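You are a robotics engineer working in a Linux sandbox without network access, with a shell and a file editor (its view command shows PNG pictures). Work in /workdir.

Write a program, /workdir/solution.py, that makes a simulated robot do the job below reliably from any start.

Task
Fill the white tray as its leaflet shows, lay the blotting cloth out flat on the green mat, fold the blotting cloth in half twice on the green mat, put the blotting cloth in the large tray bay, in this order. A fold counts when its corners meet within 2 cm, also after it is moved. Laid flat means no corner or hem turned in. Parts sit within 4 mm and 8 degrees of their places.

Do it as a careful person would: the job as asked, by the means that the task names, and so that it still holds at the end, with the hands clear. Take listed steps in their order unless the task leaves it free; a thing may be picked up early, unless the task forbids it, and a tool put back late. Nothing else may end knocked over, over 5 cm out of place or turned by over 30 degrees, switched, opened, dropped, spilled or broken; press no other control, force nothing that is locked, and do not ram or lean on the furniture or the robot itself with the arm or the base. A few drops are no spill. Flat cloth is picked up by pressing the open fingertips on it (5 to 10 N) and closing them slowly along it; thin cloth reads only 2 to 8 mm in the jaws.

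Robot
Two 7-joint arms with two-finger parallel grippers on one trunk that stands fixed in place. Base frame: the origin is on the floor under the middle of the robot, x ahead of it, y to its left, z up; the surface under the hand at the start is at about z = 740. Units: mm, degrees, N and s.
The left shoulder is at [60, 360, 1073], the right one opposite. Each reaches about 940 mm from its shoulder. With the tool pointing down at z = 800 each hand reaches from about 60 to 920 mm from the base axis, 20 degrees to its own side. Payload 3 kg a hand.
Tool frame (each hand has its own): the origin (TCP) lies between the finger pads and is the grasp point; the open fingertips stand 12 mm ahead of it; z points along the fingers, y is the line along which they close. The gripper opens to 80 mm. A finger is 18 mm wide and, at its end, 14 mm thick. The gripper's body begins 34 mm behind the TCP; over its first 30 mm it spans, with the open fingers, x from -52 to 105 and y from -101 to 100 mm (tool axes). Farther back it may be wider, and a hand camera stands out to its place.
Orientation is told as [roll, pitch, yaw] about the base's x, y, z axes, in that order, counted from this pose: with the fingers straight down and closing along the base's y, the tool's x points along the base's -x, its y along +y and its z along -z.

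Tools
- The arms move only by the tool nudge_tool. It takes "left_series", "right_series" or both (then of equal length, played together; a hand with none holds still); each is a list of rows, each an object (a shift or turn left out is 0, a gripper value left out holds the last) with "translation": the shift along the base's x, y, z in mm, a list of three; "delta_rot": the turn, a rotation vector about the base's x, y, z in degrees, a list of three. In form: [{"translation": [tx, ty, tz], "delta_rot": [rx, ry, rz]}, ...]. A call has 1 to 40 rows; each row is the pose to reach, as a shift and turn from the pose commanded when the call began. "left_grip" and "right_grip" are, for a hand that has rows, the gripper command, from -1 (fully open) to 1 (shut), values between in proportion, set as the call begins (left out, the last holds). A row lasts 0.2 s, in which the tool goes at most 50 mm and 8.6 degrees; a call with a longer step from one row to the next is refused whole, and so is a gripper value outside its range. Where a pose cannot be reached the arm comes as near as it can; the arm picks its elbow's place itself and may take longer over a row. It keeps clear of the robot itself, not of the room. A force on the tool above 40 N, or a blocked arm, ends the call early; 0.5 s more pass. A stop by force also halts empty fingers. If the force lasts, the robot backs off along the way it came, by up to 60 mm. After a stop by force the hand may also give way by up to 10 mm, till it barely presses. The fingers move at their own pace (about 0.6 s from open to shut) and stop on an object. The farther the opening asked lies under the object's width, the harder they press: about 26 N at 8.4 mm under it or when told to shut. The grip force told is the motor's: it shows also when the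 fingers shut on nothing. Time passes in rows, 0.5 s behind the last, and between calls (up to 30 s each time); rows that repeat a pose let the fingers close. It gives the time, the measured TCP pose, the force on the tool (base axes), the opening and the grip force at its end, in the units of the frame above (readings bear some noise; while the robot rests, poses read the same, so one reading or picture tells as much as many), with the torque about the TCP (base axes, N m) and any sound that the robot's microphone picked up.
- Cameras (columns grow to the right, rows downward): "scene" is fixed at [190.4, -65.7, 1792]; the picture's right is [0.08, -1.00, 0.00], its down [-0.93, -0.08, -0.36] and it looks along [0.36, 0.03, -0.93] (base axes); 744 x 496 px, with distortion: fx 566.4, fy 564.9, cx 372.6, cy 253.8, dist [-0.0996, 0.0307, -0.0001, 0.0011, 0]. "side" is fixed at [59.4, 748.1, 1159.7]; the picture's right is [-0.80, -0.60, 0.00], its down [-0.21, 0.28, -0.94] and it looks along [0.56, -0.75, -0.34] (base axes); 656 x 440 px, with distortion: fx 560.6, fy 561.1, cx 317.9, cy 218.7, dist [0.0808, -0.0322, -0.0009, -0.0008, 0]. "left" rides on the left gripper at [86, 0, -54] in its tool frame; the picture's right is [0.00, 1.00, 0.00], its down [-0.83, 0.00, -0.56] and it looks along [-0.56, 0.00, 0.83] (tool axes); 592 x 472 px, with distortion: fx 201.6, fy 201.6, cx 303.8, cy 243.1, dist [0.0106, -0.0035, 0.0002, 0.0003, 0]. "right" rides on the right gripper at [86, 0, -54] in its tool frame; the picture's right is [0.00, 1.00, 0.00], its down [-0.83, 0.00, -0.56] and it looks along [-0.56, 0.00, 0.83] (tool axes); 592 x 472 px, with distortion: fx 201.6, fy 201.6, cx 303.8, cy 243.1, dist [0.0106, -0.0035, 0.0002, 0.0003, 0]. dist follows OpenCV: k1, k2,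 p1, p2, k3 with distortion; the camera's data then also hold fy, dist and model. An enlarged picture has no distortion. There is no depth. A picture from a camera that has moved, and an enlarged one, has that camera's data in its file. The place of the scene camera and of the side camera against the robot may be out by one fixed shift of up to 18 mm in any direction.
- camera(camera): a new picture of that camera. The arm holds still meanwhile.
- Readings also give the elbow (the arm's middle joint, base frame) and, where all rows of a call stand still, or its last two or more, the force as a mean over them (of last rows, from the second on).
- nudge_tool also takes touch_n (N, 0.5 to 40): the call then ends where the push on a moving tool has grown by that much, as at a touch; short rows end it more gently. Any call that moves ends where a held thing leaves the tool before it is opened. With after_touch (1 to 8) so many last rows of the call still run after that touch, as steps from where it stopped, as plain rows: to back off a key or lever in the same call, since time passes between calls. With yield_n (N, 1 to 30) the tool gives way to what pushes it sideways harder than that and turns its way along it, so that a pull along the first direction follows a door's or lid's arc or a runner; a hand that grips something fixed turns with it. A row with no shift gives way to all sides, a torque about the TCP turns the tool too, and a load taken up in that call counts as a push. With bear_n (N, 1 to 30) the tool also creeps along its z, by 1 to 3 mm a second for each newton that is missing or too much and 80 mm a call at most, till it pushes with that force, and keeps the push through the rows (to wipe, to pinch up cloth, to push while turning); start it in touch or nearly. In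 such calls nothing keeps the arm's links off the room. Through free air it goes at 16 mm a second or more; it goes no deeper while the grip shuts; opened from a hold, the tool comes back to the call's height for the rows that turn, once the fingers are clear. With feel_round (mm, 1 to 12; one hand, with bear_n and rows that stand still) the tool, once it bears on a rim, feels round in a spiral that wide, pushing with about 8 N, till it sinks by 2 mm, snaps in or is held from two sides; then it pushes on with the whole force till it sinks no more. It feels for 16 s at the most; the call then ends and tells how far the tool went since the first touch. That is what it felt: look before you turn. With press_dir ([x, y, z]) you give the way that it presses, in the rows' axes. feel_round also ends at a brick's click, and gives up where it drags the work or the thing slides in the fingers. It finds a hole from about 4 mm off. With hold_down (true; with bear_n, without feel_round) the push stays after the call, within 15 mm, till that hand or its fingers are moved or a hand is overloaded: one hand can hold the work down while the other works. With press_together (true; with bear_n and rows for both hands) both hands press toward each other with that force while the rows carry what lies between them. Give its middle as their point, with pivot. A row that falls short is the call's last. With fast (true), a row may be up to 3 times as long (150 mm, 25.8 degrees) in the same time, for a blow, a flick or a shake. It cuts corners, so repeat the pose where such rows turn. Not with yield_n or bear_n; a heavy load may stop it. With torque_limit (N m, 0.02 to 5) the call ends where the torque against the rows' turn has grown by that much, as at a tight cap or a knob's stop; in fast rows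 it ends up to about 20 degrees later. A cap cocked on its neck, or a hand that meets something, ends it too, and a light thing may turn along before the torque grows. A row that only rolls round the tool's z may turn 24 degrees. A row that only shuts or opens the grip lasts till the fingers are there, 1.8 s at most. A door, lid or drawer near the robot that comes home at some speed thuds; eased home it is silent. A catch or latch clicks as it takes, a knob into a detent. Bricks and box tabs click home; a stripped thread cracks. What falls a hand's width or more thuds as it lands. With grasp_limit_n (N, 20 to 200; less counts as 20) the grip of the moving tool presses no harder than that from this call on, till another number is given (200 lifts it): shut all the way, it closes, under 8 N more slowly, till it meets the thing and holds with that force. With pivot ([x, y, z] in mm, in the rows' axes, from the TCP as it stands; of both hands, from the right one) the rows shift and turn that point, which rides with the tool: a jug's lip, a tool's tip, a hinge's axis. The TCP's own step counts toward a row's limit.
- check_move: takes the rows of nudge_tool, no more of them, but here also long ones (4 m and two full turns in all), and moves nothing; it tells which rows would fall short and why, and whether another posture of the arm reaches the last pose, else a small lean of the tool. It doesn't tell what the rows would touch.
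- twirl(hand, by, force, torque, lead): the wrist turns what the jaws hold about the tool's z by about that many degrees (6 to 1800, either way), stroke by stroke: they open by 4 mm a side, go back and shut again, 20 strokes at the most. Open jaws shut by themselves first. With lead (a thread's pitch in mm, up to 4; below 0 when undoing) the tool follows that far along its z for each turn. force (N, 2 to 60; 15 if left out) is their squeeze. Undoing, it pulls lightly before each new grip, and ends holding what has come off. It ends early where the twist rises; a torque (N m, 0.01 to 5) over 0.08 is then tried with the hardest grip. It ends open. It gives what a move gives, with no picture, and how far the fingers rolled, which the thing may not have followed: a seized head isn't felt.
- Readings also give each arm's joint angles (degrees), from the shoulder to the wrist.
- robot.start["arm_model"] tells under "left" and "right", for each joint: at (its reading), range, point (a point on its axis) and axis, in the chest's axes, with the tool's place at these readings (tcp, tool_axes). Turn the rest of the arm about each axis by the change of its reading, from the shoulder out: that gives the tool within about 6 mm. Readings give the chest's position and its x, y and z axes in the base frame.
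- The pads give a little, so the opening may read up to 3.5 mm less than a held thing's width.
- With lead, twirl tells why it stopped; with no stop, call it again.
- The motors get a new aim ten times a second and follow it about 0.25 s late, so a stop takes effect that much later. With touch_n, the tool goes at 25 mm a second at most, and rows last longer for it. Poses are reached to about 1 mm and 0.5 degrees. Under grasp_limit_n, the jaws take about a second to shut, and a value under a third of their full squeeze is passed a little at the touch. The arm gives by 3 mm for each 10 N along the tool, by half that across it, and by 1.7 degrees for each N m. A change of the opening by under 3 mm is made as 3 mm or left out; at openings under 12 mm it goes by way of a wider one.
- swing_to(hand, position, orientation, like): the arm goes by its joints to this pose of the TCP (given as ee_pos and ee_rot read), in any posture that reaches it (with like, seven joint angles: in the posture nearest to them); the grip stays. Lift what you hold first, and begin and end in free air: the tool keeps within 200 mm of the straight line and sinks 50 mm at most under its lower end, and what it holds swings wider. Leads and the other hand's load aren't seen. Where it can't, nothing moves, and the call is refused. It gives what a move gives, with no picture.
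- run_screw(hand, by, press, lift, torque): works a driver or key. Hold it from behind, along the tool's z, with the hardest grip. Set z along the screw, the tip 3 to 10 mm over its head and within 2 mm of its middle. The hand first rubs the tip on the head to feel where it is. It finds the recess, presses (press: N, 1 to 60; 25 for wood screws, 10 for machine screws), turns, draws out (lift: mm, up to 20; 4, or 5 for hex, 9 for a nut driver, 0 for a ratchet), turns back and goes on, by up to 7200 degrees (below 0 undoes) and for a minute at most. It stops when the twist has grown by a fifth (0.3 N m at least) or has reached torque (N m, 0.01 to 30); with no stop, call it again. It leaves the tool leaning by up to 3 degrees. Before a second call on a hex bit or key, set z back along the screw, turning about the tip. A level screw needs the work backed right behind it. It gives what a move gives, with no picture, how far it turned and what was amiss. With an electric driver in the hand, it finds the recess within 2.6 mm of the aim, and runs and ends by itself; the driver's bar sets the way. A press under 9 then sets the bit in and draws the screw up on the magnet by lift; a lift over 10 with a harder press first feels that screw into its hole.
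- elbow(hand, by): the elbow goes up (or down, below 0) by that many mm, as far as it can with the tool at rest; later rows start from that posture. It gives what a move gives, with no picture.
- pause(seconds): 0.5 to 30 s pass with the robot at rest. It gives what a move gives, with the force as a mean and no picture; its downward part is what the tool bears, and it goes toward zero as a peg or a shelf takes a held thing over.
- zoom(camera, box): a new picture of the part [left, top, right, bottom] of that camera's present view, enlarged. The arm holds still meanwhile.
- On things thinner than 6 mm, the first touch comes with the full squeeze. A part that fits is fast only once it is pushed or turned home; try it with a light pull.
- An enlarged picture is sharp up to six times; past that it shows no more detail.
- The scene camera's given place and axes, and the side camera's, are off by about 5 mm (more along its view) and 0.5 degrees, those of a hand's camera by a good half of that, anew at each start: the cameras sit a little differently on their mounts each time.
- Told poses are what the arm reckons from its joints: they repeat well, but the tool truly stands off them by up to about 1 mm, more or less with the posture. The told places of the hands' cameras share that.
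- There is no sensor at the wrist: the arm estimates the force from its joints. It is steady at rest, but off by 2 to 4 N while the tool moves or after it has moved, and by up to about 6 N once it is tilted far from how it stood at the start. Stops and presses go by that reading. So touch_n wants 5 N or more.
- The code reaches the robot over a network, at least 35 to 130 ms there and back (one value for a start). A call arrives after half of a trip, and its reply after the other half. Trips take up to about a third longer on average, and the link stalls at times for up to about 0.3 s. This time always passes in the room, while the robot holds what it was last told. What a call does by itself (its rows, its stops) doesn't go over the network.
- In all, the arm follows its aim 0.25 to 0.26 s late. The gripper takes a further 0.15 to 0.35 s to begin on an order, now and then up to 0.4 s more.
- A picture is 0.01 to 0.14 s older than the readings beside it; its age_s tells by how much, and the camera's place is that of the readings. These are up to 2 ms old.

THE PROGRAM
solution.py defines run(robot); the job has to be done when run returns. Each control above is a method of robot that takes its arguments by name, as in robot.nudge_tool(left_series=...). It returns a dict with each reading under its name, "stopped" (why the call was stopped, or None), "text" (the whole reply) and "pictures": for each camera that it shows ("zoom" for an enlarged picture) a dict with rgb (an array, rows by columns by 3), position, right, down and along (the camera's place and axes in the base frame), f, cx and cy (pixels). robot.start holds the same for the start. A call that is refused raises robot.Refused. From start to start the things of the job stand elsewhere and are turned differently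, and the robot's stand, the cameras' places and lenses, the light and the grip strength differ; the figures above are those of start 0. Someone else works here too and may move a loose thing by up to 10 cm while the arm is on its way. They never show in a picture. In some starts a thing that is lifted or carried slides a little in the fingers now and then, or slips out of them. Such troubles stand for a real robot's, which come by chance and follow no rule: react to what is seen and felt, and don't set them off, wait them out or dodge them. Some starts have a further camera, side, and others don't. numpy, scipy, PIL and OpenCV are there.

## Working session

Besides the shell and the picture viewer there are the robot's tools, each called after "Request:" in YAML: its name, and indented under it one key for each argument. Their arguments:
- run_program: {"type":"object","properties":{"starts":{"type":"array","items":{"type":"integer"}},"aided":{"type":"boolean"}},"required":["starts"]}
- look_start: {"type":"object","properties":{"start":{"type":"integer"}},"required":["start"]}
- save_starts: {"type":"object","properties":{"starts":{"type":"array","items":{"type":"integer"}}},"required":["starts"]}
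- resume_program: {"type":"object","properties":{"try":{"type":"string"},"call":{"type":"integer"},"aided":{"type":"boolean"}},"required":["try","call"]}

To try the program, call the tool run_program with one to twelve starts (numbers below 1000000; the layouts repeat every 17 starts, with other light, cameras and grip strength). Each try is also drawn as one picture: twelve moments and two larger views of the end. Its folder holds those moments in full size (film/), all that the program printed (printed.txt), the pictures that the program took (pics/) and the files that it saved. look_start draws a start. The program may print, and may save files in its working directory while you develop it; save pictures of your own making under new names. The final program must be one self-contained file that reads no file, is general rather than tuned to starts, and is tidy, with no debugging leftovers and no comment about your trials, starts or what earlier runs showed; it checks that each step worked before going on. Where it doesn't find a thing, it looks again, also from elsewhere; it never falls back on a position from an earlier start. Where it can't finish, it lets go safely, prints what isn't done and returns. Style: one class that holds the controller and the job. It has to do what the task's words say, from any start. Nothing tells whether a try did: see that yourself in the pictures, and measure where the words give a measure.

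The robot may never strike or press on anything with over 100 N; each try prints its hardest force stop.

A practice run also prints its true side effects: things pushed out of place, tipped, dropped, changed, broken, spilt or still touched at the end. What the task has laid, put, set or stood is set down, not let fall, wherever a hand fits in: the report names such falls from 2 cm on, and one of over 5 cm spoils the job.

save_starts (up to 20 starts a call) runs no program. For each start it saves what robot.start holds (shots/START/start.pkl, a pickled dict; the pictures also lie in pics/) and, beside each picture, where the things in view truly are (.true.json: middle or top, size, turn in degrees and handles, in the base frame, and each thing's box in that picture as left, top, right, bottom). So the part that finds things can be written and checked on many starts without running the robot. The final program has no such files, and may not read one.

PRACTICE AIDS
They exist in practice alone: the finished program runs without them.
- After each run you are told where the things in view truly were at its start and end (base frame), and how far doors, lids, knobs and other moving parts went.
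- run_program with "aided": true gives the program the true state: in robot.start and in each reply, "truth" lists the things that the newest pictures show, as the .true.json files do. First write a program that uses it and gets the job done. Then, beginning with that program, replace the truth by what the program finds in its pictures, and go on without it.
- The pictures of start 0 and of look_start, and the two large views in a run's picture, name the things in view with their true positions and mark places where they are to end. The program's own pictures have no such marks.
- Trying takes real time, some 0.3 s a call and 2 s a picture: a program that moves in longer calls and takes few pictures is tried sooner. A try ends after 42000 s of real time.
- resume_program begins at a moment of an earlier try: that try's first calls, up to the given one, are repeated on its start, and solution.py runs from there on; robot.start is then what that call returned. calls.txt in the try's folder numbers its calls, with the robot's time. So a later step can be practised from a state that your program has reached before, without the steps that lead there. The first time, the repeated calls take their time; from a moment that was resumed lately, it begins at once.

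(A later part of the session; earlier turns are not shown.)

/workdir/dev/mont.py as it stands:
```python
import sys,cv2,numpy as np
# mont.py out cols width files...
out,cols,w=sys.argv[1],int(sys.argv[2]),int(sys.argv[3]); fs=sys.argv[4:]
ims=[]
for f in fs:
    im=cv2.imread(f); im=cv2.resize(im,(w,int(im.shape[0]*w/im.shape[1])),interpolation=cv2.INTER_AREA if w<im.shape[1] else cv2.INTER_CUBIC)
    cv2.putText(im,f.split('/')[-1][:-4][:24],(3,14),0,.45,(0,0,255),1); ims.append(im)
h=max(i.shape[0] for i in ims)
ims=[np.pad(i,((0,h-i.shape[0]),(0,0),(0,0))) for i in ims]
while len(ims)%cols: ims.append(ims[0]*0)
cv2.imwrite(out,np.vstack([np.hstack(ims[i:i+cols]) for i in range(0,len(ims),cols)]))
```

Request:
run_program:
  starts: [0,1,3,6,7,10,13,15]
  aided: true

```text
start 0: the program ran to its end; ended at 87 s after 36 calls; force stops 0; side effects: bu cloth is still touched; picture: runs/033_start0/film.png
truly, at the start (base frame, mm): build-up tray middle [523.0, 42.0, 752.0], turned 110.0 degrees; welled mixing plate middle [729.0, 245.0, 747.0], turned 1.0 degrees; rinsing cup middle [709.0, 353.0, 765.0], turned -118.0 degrees; build-up brush middle [740.0, 14.0, 763.0], turned -89.0 degrees; blotting cloth middle [522.0, 296.0, 742.0], its own corners [[376.0, 333.0, 741.0], [398.0, 206.0, 741.0], [655.0, 198.0, 741.0], [606.0, 227.0, 752.0]], 59% lying open; green mat top [555.0, -255.0, 740.0], turned -90.0 degrees; large tray bay top [472.0, 24.0, 744.0], turned 110.0 degrees; premolar section middle [800.0, -103.0, 762.0], turned -90.0 degrees; premolar die middle [800.0, -144.0, 760.0], turned -90.0 degrees; wooden brush rest middle [739.0, 27.0, 752.0], turned -89.0 degrees; incisor section middle [801.0, -186.0, 763.0], turned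 -90.0 degrees; molar die middle [800.0, -228.0, 760.0], turned -90.0 degrees; double molar section middle [845.0, -102.0, 762.0], turned -90.0 degrees; canine die middle [845.0, -144.0, 760.0], turned -90.0 degrees; single molar section middle [845.0, -186.0, 762.0], turned -90.0 degrees
truly, at the end (base frame, mm): build-up tray middle [522.0, 34.0, 752.0], turned 111.0 degrees; welled mixing plate middle [729.0, 245.0, 747.0], turned 1.0 degrees; rinsing cup middle [709.0, 353.0, 765.0], turned -118.0 degrees; build-up brush middle [740.0, 14.0, 763.0], turned -89.0 degrees; blotting cloth middle [518.0, -268.0, 744.0], its own corners [[446.0, -397.0, 741.0], [639.0, -406.0, 741.0], [630.0, -130.0, 741.0], [391.0, -147.0, 741.0]], 84% lying open; green mat top [555.0, -255.0, 740.0], turned -90.0 degrees; large tray bay top [472.0, 15.0, 744.0], turned 111.0 degrees; ball nut middle [635.0, -493.0, 752.0], turned -90.0 degrees; joint cover middle [702.0, -493.0, 747.0], turned -90.0 degrees; upper articulator frame middle [697.0, -560.0, 745.0], turned -90.0 degrees; ball nut middle [635.0, -627.0, 752.0], turned -90.0 degrees; joint cover middle [702.0, -627.0, 747.0], turned -90.0 degrees; premolar die middle [800.0, -144.0, 760.0], turned -90.0 degrees; incisor section middle [801.0, -186.0, 763.0], turned -90.0 degrees; numbered cast base middle [840.0, -360.0, 757.0], turned -90.0 degrees; premolar section middle [800.0, -103.0, 762.0], turned -90.0 degrees
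0 42 56 20
elbow right [-46. -30.  -7.]
elbow right [-158.   52.  154.]
elbow left [-29. -40. -16.]
wanted [511.0, -276.0]
flat (0.88, [217, 266, 229, 253], 763.0, [518.0, -278.0])
the cloth left the fingers [1.9, 0.0] [[500.0, -164.0, 773.0], [537.0, -393.0, 773.0]] stopped in row 3 (right hand): the held thing left the tool; the commanded pose is now the measured one []

start 1: the program ran to its end; ended at 158 s after 65 calls; force stops 0; side effects: none; picture: runs/033_start1/film.png
truly, at the start (base frame, mm): build-up tray middle [572.0, -49.0, 752.0], turned -157.0 degrees; welled mixing plate middle [748.0, 207.0, 747.0], turned -87.0 degrees; rinsing cup middle [746.0, 304.0, 765.0], turned 85.0 degrees; build-up brush middle [816.0, 158.0, 744.0], turned 83.0 degrees; blotting cloth middle [567.0, 256.0, 742.0], its own corners [[418.0, 282.0, 741.0], [450.0, 156.0, 741.0], [707.0, 168.0, 741.0], [656.0, 193.0, 752.0]], 60% lying open; green mat top [605.0, -305.0, 740.0], turned -90.0 degrees; large tray bay top [593.0, -99.0, 744.0], turned -157.0 degrees; premolar section middle [850.0, -153.0, 762.0], turned -90.0 degrees; premolar die middle [850.0, -194.0, 760.0], turned -90.0 degrees; incisor section middle [851.0, -236.0, 763.0], turned -90.0 degrees; molar die middle [850.0, -278.0, 760.0], turned -90.0 degrees; double molar section middle [895.0, -152.0, 762.0], turned -90.0 degrees; canine die middle [895.0, -194.0, 760.0], turned -90.0 degrees; single molar section middle [895.0, -236.0, 762.0], turned -90.0 degrees; wooden brush rest middle [781.0, 74.0, 752.0], turned -101.0 degrees; die rack middle [895.0, -215.0, 753.0], turned -90.0 degrees
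truly, at the end (base frame, mm): build-up tray middle [572.0, -29.0, 752.0], turned -172.0 degrees; welled mixing plate middle [748.0, 207.0, 747.0], turned -87.0 degrees; rinsing cup middle [746.0, 304.0, 765.0], turned 85.0 degrees; build-up brush middle [816.0, 158.0, 744.0], turned 83.0 degrees; blotting cloth middle [578.0, -79.0, 749.0], its own corners [[646.0, -136.0, 745.0], [645.0, -132.0, 748.0], [649.0, -143.0, 752.0], [648.0, -137.0, 763.0]], 26% lying open; green mat top [605.0, -305.0, 740.0], turned -90.0 degrees; large tray bay top [580.0, -82.0, 744.0], turned -172.0 degrees
1 46 56 40
wanted [561.0, -356.0]
flat (0.96, [267, 273, 266, 262], 749.0, [563.0, -359.0])
fold1 ([-1.0, 6.0, -1.0], [-1.0, -5.0, 0.0])
w 3.5
fold2 (21, [[1, 10, -3], [3, 4, -2], [-1, -11, 1], [-2, -3, 5]], 758.0)
stop None
w 3.8
bay (18, [[-1, 1, -7], [-2, 5, -4], [2, -6, 0], [1, 0, 11]], 765.0)

start 3: the program ran to its end; ended at 112 s after 47 calls; force stops 1, the hardest at 48 N; side effects: none; picture: runs/033_start3/film.png
truly, at the start (base frame, mm): build-up tray middle [418.0, -139.0, 752.0], turned 174.0 degrees; welled mixing plate middle [666.0, 179.0, 747.0], turned 90.0 degrees; rinsing cup middle [685.0, 291.0, 765.0], turned 95.0 degrees; build-up brush middle [669.0, 133.0, 759.0], turned 117.0 degrees; blotting cloth middle [404.0, 193.0, 743.0], its own corners [[260.0, 232.0, 741.0], [279.0, 105.0, 741.0], [535.0, 93.0, 741.0], [487.0, 123.0, 752.0]], 59% lying open; green mat top [455.0, -355.0, 740.0], turned -90.0 degrees; large tray bay top [413.0, -193.0, 744.0], turned 174.0 degrees; wooden brush rest middle [645.0, -23.0, 752.0], turned -90.0 degrees; premolar section middle [700.0, -203.0, 762.0], turned -90.0 degrees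; premolar die middle [700.0, -244.0, 760.0], turned -90.0 degrees; incisor section middle [701.0, -286.0, 763.0], turned -90.0 degrees; molar die middle [700.0, -328.0, 760.0], turned -90.0 degrees; double molar section middle [745.0, -202.0, 762.0], turned -90.0 degrees; canine die middle [745.0, -244.0, 760.0], turned -90.0 degrees; single molar section middle [745.0, -286.0, 762.0], turned -90.0 degrees; build-up tray leaflet middle [865.0, 75.0, 873.0], turned -96.0 degrees
truly, at the end (base frame, mm): build-up tray middle [423.0, -139.0, 752.0], turned 177.0 degrees; welled mixing plate middle [666.0, 179.0, 747.0], turned 90.0 degrees; rinsing cup middle [685.0, 291.0, 765.0], turned 95.0 degrees; build-up brush middle [669.0, 133.0, 759.0], turned 117.0 degrees; blotting cloth middle [472.0, -429.0, 742.0], its own corners [[534.0, -561.0, 741.0], [537.0, -567.0, 741.0], [535.0, -297.0, 742.0], [531.0, -299.0, 742.0]], 51% lying open; green mat top [455.0, -355.0, 740.0], turned -90.0 degrees; large tray bay top [421.0, -193.0, 744.0], turned 177.0 degrees; ball nut middle [535.0, -593.0, 752.0], turned -90.0 degrees; joint cover middle [602.0, -593.0, 747.0], turned -90.0 degrees; upper articulator frame middle [597.0, -660.0, 745.0], turned -90.0 degrees; ball nut middle [535.0, -727.0, 752.0], turned -90.0 degrees; joint cover middle [602.0, -727.0, 747.0], turned -90.0 degrees; numbered cast base middle [740.0, -460.0, 757.0], turned -90.0 degrees; articulator crossbar middle [720.0, -655.0, 745.0], turned -90.0 degrees; molar die middle [700.0, -328.0, 760.0], turned -90.0 degrees; incisor section middle [701.0, -286.0, 763.0], turned -90.0 degrees
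1 52 48 20
elbow right [-11. -41. -18.]
elbow left [-36. -39. -10.]
wanted [499.0, -408.0]
flat (0.96, [269, 272, 263, 266], 749.0, [499.0, -409.0])
fold1 ([-3.0, 6.0, 0.0], [-4.0, -7.0, 0.0])
w 0.0
the cloth left the fingers [24.1, 0.0] [[290.0, 600.0, 1060.0], [485.0, -510.0, 765.0]] None []

start 6: the program ran to its end; ended at 100 s after 37 calls; force stops 1, the hardest at 44 N; side effects: none; picture: runs/033_start6/film.png
truly, at the start (base frame, mm): build-up tray middle [590.0, 57.0, 752.0], turned -89.0 degrees; welled mixing plate middle [766.0, 308.0, 747.0], turned 26.0 degrees; rinsing cup middle [797.0, 404.0, 765.0], turned 142.0 degrees; build-up brush middle [841.0, 77.0, 744.0], turned 104.0 degrees; blotting cloth middle [576.0, 355.0, 743.0], its own corners [[433.0, 399.0, 741.0], [448.0, 271.0, 741.0], [704.0, 251.0, 741.0], [657.0, 282.0, 752.0]], 60% lying open; green mat top [605.0, -205.0, 740.0], turned -90.0 degrees; large tray bay top [644.0, 58.0, 744.0], turned -89.0 degrees; incisor section middle [851.0, -136.0, 763.0], turned -90.0 degrees; molar die middle [850.0, -178.0, 760.0], turned -90.0 degrees; premolar die middle [850.0, -94.0, 760.0], turned -90.0 degrees; premolar section middle [850.0, -52.0, 762.0], turned -90.0 degrees; single molar section middle [895.0, -136.0, 762.0], turned -90.0 degrees; canine section middle [895.0, -178.0, 763.0], turned -90.0 degrees; canine die middle [895.0, -94.0, 760.0], turned -90.0 degrees; die rack middle [895.0, -115.0, 753.0], turned -90.0 degrees; double molar section middle [895.0, -52.0, 762.0], turned -90.0 degrees
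truly, at the end (base frame, mm): build-up tray middle [590.0, 52.0, 752.0], turned -89.0 degrees; welled mixing plate middle [766.0, 308.0, 747.0], turned 26.0 degrees; rinsing cup middle [797.0, 404.0, 765.0], turned 142.0 degrees; build-up brush middle [841.0, 77.0, 744.0], turned 104.0 degrees; blotting cloth middle [540.0, -203.0, 742.0], its own corners [[588.0, -350.0, 742.0], [597.0, -337.0, 741.0], [598.0, -61.0, 741.0], [627.0, -88.0, 742.0]], 52% lying open; green mat top [605.0, -205.0, 740.0], turned -90.0 degrees; large tray bay top [644.0, 53.0, 744.0], turned -89.0 degrees; ball nut middle [685.0, -443.0, 752.0], turned -90.0 degrees; joint cover middle [752.0, -443.0, 747.0], turned -90.0 degrees; upper articulator frame middle [748.0, -510.0, 745.0], turned -90.0 degrees; ball nut middle [685.0, -577.0, 752.0], turned -90.0 degrees; molar die middle [850.0, -178.0, 760.0], turned -90.0 degrees; joint cover middle [752.0, -577.0, 747.0], turned -90.0 degrees; numbered cast base middle [890.0, -310.0, 757.0], turned -90.0 degrees; incisor section middle [851.0, -136.0, 763.0], turned -90.0 degrees; premolar die middle [850.0, -94.0, 760.0], turned -90.0 degrees
1 46 48 20
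wanted [561.0, -207.0]
flat (0.93, [271, 271, 237, 266], 764.0, [568.0, -207.0])
fold1 ([-9.0, -13.0, 1.0], [29.0, -27.0, 1.0])
w 0.0
the cloth left the fingers [24.2, 0.0] [[290.0, 600.0, 1060.0], [546.0, -308.0, 766.0]] None []

start 7: the program ran to its end; ended at 115 s after 45 calls; force stops 1, the hardest at 45 N; side effects: none; picture: runs/033_start7/film.png
truly, at the start (base frame, mm): build-up tray middle [591.0, -134.0, 752.0], turned -156.0 degrees; welled mixing plate middle [820.0, 153.0, 747.0], turned 34.0 degrees; rinsing cup middle [709.0, 309.0, 765.0], turned 28.0 degrees; build-up brush middle [838.0, -40.0, 763.0], turned -116.0 degrees; blotting cloth middle [555.0, 192.0, 743.0], its own corners [[409.0, 230.0, 741.0], [431.0, 101.0, 741.0], [688.0, 95.0, 741.0], [638.0, 123.0, 753.0]], 59% lying open; green mat top [605.0, -355.0, 740.0], turned -90.0 degrees; large tray bay top [614.0, -183.0, 744.0], turned -156.0 degrees; premolar die middle [850.0, -244.0, 760.0], turned -90.0 degrees; premolar section middle [850.0, -203.0, 762.0], turned -90.0 degrees; incisor section middle [851.0, -286.0, 763.0], turned -90.0 degrees; molar die middle [850.0, -328.0, 760.0], turned -90.0 degrees; canine die middle [895.0, -244.0, 760.0], turned -90.0 degrees; double molar section middle [895.0, -202.0, 762.0], turned -90.0 degrees; single molar section middle [895.0, -286.0, 762.0], turned -90.0 degrees; die rack middle [895.0, -265.0, 753.0], turned -90.0 degrees; canine section middle [895.0, -328.0, 763.0], turned -90.0 degrees
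truly, at the end (base frame, mm): build-up tray middle [591.0, -95.0, 752.0], turned -176.0 degrees; welled mixing plate middle [820.0, 153.0, 747.0], turned 34.0 degrees; rinsing cup middle [709.0, 309.0, 765.0], turned 28.0 degrees; build-up brush middle [838.0, -40.0, 763.0], turned -116.0 degrees; blotting cloth middle [538.0, -399.0, 743.0], its own corners [[589.0, -544.0, 741.0], [597.0, -538.0, 741.0], [601.0, -259.0, 741.0], [612.0, -275.0, 745.0]], 51% lying open; green mat top [605.0, -355.0, 740.0], turned -90.0 degrees; large tray bay top [595.0, -149.0, 744.0], turned -176.0 degrees; ball nut middle [685.0, -593.0, 752.0], turned -90.0 degrees; joint cover middle [752.0, -593.0, 747.0], turned -90.0 degrees; ball nut middle [685.0, -727.0, 752.0], turned -90.0 degrees; upper articulator frame middle [747.0, -660.0, 745.0], turned -90.0 degrees; joint cover middle [752.0, -727.0, 747.0], turned -90.0 degrees; numbered cast base middle [890.0, -460.0, 757.0], turned -90.0 degrees; molar die middle [850.0, -328.0, 760.0], turned -90.0 degrees; articulator crossbar middle [870.0, -655.0, 745.0], turned -90.0 degrees; incisor section middle [851.0, -286.0, 763.0], turned -90.0 degrees
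1 42 48 40
wanted [561.0, -408.0]
flat (0.95, [271, 272, 219, 259], 756.0, [572.0, -410.0])
fold1 ([-8.0, -6.0, 0.0], [11.0, -16.0, 4.0])
w 0.0
the cloth left the fingers [23.8, 0.0] [[290.0, 600.0, 1060.0], [547.0, -510.0, 766.0]] None []

start 10: the program ran to its end; ended at 144 s after 59 calls; force stops 1, the hardest at 40 N; side effects: none; picture: runs/033_start10/film.png
truly, at the start (base frame, mm): build-up tray middle [529.0, -44.0, 752.0], turned 89.0 degrees; welled mixing plate middle [750.0, 101.0, 747.0], turned -105.0 degrees; rinsing cup middle [703.0, 217.0, 765.0], turned 73.0 degrees; build-up brush middle [779.0, 215.0, 744.0], turned 101.0 degrees; blotting cloth middle [522.0, 196.0, 742.0], its own corners [[376.0, 233.0, 741.0], [398.0, 106.0, 741.0], [655.0, 98.0, 741.0], [606.0, 127.0, 752.0]], 59% lying open; green mat top [555.0, -355.0, 740.0], turned -90.0 degrees; large tray bay top [475.0, -43.0, 744.0], turned 89.0 degrees; premolar section middle [800.0, -203.0, 762.0], turned -90.0 degrees; premolar die middle [800.0, -244.0, 760.0], turned -90.0 degrees; wooden brush rest middle [745.0, -23.0, 752.0], turned -90.0 degrees; incisor section middle [801.0, -286.0, 763.0], turned -90.0 degrees; molar die middle [800.0, -328.0, 760.0], turned -90.0 degrees
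truly, at the end (base frame, mm): build-up tray middle [529.0, -44.0, 752.0], turned 89.0 degrees; welled mixing plate middle [750.0, 101.0, 747.0], turned -105.0 degrees; rinsing cup middle [703.0, 217.0, 765.0], turned 73.0 degrees; build-up brush middle [779.0, 215.0, 744.0], turned 101.0 degrees; blotting cloth middle [461.0, -26.0, 751.0], its own corners [[529.0, -61.0, 745.0], [529.0, -95.0, 747.0], [545.0, -85.0, 754.0], [467.0, -55.0, 775.0]], 27% lying open; green mat top [555.0, -355.0, 740.0], turned -90.0 degrees; large tray bay top [475.0, -43.0, 744.0], turned 89.0 degrees
1 46 56 20
elbow left [-34. -40. -11.]
wanted [511.0, -308.0]
flat (0.92, [273, 269, 225, 254], 759.0, [500.0, -312.0])
fold1 ([-7.0, 20.0, 0.0], [-59.0, 7.0, 0.0])
w 2.5
fold2 (81, [[3, 4, -8], [11, -18, -8], [32, 2, 0], [-46, 11, 18]], 767.0)
stop None
w 2.5
elbow right [-63. -30.  10.]
bay (86, [[12, 13, -10], [12, -21, -8], [28, -11, -1], [-50, 19, 20]], 775.0)

start 13: the program ran to its end; ended at 161 s after 68 calls; force stops 1, the hardest at 40 N; side effects: none; picture: runs/033_start13/film.png
truly, at the start (base frame, mm): build-up tray middle [472.0, 48.0, 752.0], turned 28.0 degrees; welled mixing plate middle [705.0, 303.0, 747.0], turned -78.0 degrees; rinsing cup middle [669.0, 415.0, 765.0], turned -75.0 degrees; build-up brush middle [733.0, 176.0, 744.0], turned 84.0 degrees; blotting cloth middle [481.0, 355.0, 742.0], its own corners [[337.0, 399.0, 741.0], [354.0, 270.0, 741.0], [610.0, 251.0, 741.0], [562.0, 282.0, 752.0]], 60% lying open; green mat top [505.0, -205.0, 740.0], turned -90.0 degrees; large tray bay top [447.0, 95.0, 744.0], turned 28.0 degrees; wooden brush rest middle [695.0, 127.0, 752.0], turned -90.0 degrees; build-up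 tray leaflet middle [870.0, 233.0, 873.0], turned -91.0 degrees
truly, at the end (base frame, mm): build-up tray middle [472.0, 67.0, 752.0], turned 8.0 degrees; welled mixing plate middle [705.0, 303.0, 747.0], turned -78.0 degrees; rinsing cup middle [669.0, 415.0, 765.0], turned -75.0 degrees; build-up brush middle [733.0, 176.0, 744.0], turned 84.0 degrees; blotting cloth middle [460.0, 116.0, 751.0], its own corners [[534.0, 67.0, 745.0], [528.0, 59.0, 747.0], [535.0, 61.0, 759.0], [517.0, 71.0, 772.0]], 26% lying open; green mat top [505.0, -205.0, 740.0], turned -90.0 degrees; large tray bay top [464.0, 120.0, 744.0], turned 8.0 degrees; ball nut middle [585.0, -577.0, 752.0], turned -90.0 degrees
0 42 48 40
elbow right [-29. -32. -22.]
elbow right [-35. -31. -17.]
elbow right [-161.   53.  160.]
elbow left [-34. -39. -11.]
wanted [500.0, -258.0]
flat (0.95, [265, 274, 252, 263], 753.0, [493.0, -266.0])
fold1 ([-5.0, 9.0, 0.0], [-15.0, 0.0, 0.0])
w 8.0
fold2 (21, [[-1, 6, -6], [2, -5, -6], [7, -6, 3], [-8, 5, 9]], 767.0)
stop stopped in row 1 (right hand): the force on the tool passed its limit at 40 N (the readings are from after the stop); the commanded pose is now the measured one
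w 3.4
bay (32, [[6, 2, -11], [0, -6, -9], [6, -4, 3], [-12, 6, 16]], 772.0)

start 15: the program ran to its end; ended at 110 s after 45 calls; force stops 1, the hardest at 48 N; side effects: none; picture: runs/033_start15/film.png
truly, at the start (base frame, mm): build-up tray middle [574.0, -115.0, 752.0], turned 2.0 degrees; welled mixing plate middle [762.0, 104.0, 753.0], turned 171.0 degrees; rinsing cup middle [727.0, 219.0, 765.0], turned -79.0 degrees; build-up brush middle [784.0, 53.0, 745.0], turned 76.0 degrees; blotting cloth middle [504.0, 161.0, 743.0], its own corners [[359.0, 203.0, 741.0], [377.0, 74.0, 741.0], [633.0, 59.0, 741.0], [585.0, 90.0, 753.0]], 60% lying open; green mat top [555.0, -405.0, 740.0], turned -90.0 degrees; large tray bay top [572.0, -61.0, 744.0], turned 2.0 degrees; premolar die middle [800.0, -294.0, 760.0], turned -90.0 degrees; incisor section middle [801.0, -336.0, 763.0], turned -90.0 degrees; premolar section middle [800.0, -252.0, 762.0], turned -90.0 degrees; molar die middle [800.0, -378.0, 760.0], turned -90.0 degrees; single molar section middle [845.0, -336.0, 762.0], turned -90.0 degrees; canine die middle [845.0, -294.0, 760.0], turned -90.0 degrees; double molar section middle [845.0, -252.0, 762.0], turned -90.0 degrees; canine section middle [845.0, -378.0, 763.0], turned -90.0 degrees; wooden brush rest middle [739.0, -85.0, 752.0], turned -95.0 degrees
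truly, at the end (base frame, mm): build-up tray middle [580.0, -121.0, 752.0], turned 5.0 degrees; welled mixing plate middle [762.0, 104.0, 753.0], turned 171.0 degrees; rinsing cup middle [727.0, 219.0, 765.0], turned -79.0 degrees; build-up brush middle [784.0, 53.0, 745.0], turned 76.0 degrees; blotting cloth middle [493.0, -434.0, 742.0], its own corners [[550.0, -572.0, 741.0], [551.0, -574.0, 742.0], [560.0, -298.0, 741.0], [557.0, -304.0, 741.0]], 51% lying open; green mat top [555.0, -405.0, 740.0], turned -90.0 degrees; large tray bay top [576.0, -67.0, 744.0], turned 5.0 degrees; ball nut middle [635.0, -643.0, 752.0], turned -90.0 degrees; joint cover middle [702.0, -643.0, 747.0], turned -90.0 degrees; ball nut middle [635.0, -777.0, 752.0], turned -90.0 degrees; upper articulator frame middle [698.0, -710.0, 745.0], turned -90.0 degrees; joint cover middle [702.0, -777.0, 747.0], turned -90.0 degrees; molar die middle [800.0, -378.0, 760.0], turned -90.0 degrees; numbered cast base middle [840.0, -510.0, 757.0], turned -90.0 degrees; incisor section middle [801.0, -336.0, 763.0], turned -90.0 degrees; articulator crossbar middle [820.0, -705.0, 745.0], turned -90.0 degrees
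0 52 56 20
elbow right [10. 21. 41.]
wanted [511.0, -437.0]
flat (0.95, [264, 259, 269, 265], 766.0, [520.0, -437.0])
fold1 ([-1.0, 2.0, -1.0], [-3.0, -6.0, 0.0])
w 0.0
the cloth left the fingers [24.2, 0.0] [[290.0, 600.0, 1060.0], [496.0, -533.0, 766.0]] None []
```

```bash
cd /workdir; f=""; for s in 0 1 3 6 7 10 13 15; do f="$f $(ls runs/033_start$s/pics/*zoom.png | head -1)"; done; python3 dev/mont.py /tmp/a.png 4 400 $f; f=""; for s in 1 3 6 7 10 13 15; do f="$f $(ls runs/033_start$s/pics/*zoom.png | sed -n 2p)"; done; python3 dev/mont.py /tmp/b.png 4 400 $f; grep -h -i "stop" runs/033_start{3,6,7,10,13,15}/calls.txt | head; cat runs/033_start3/calls.txt | tail -12
```

```text
36 89.1 s nudge_tool
37 90.8 s nudge_tool
38 92.6 s nudge_tool
39 97.8 s nudge_tool
40 97.9 s camera
41 98.0 s zoom
42 98.2 s camera
43 102.6 s nudge_tool
44 104.2 s nudge_tool
45 106.0 s nudge_tool
46 106.9 s nudge_tool
47 111.5 s nudge_tool
```

View /tmp/a.png

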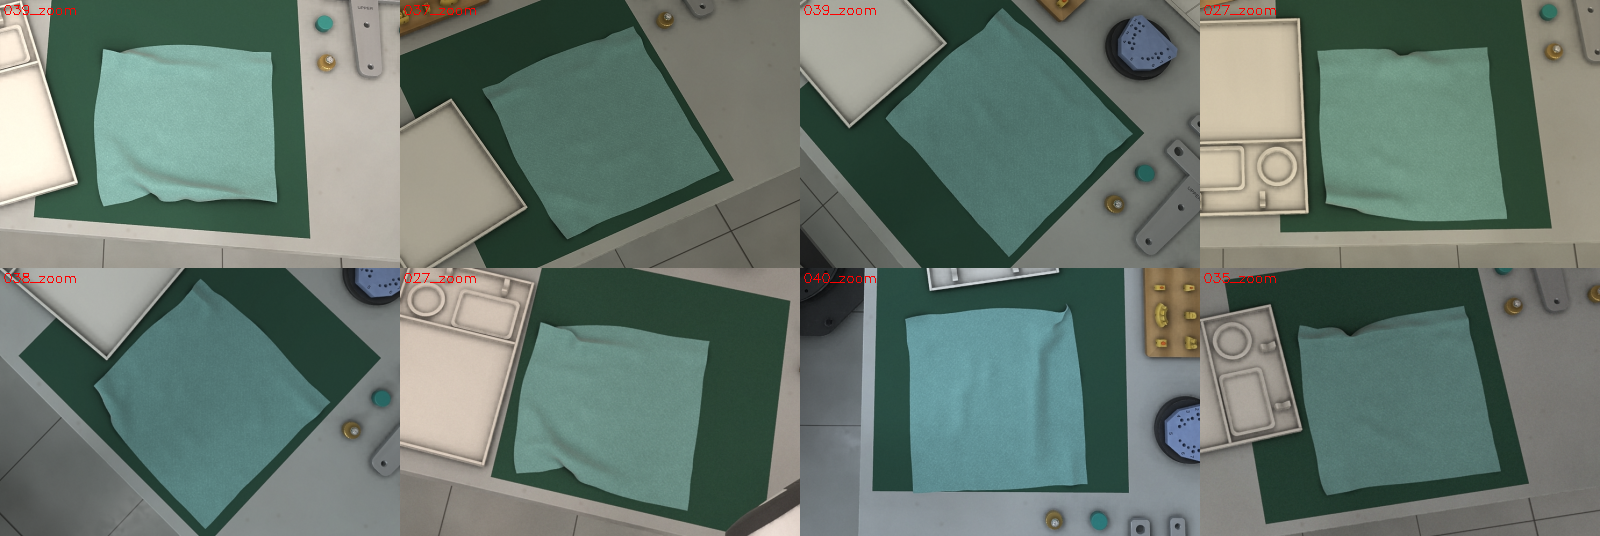

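View /tmp/b.png

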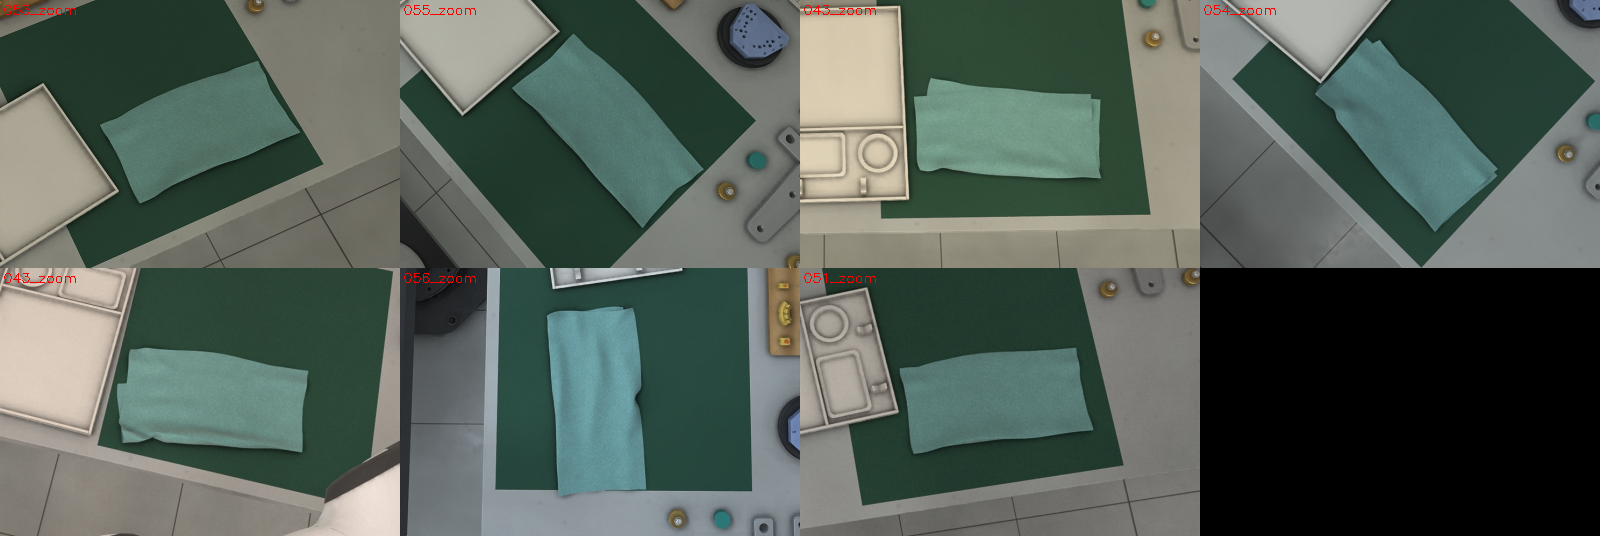

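```bash
cd /workdir && ls runs/033_start3/film; cat runs/033_start3/printed.txt | tail -3; python3 dev/mont.py /tmp/a.png 2 700 $(ls runs/033_start3/film/* | tail -4)
```

```text
00_0s.png
01_3s.png
02_21s.png
03_21s.png
04_32s.png
05_47s.png
06_65s.png
07_67s.png
08_82s.png
09_98s.png
10_104s.png
11_112s.png
fold1 ([-3.0, 6.0, 0.0], [-4.0, -7.0, 0.0])
w 0.0
the cloth left the fingers [24.1, 0.0] [[290.0, 600.0, 1060.0], [485.0, -510.0, 765.0]] None []
```

View /tmp/a.png

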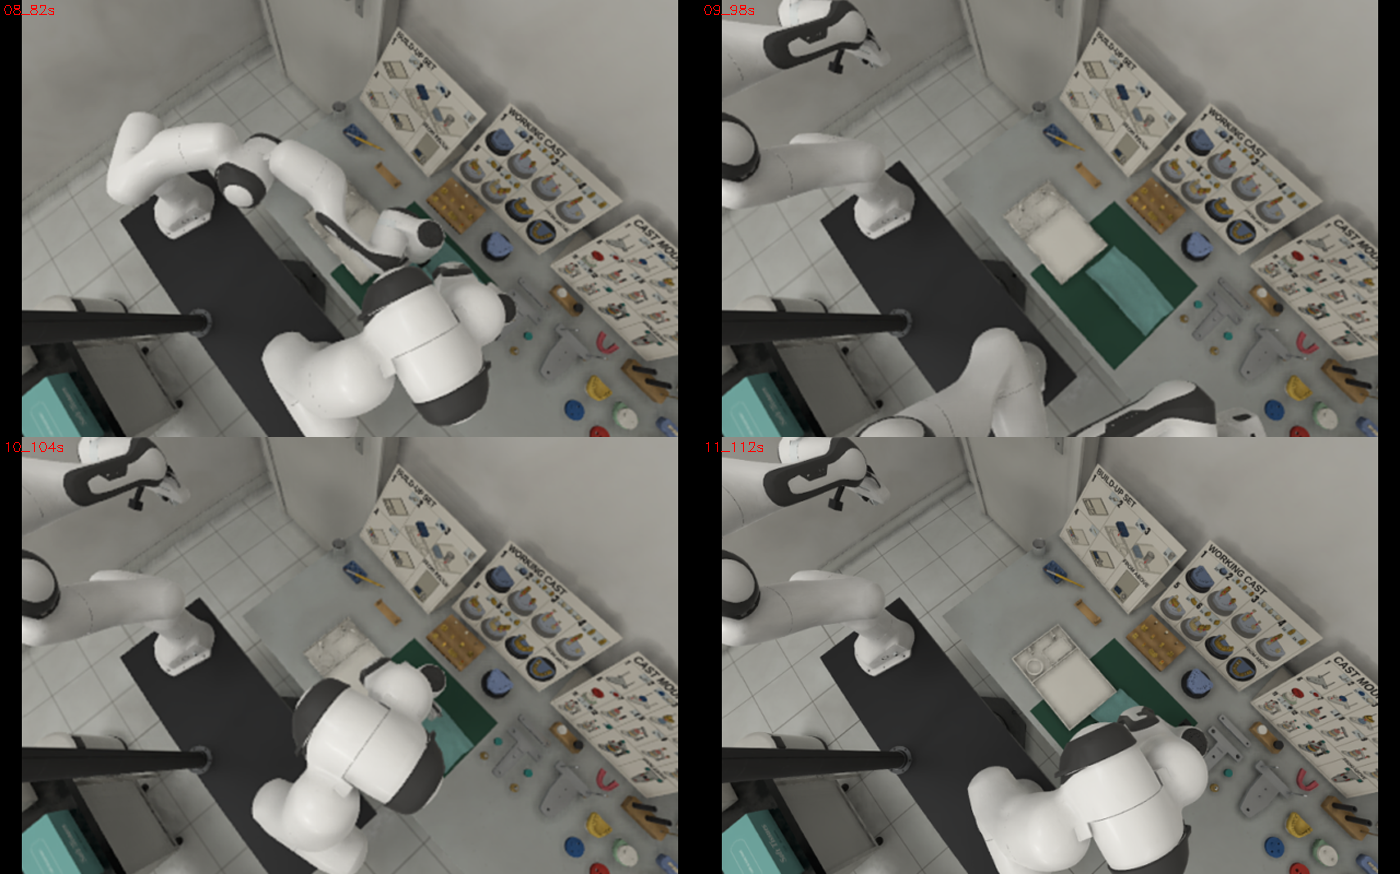

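```bash
cd /workdir; f=""; for s in 1 13 10; do f="$f $(ls runs/033_start$s/pics/*zoom.png | sed -n 3,4p)"; done; python3 dev/mont.py /tmp/a.png 4 420 $f
```

```text
(no output)
```

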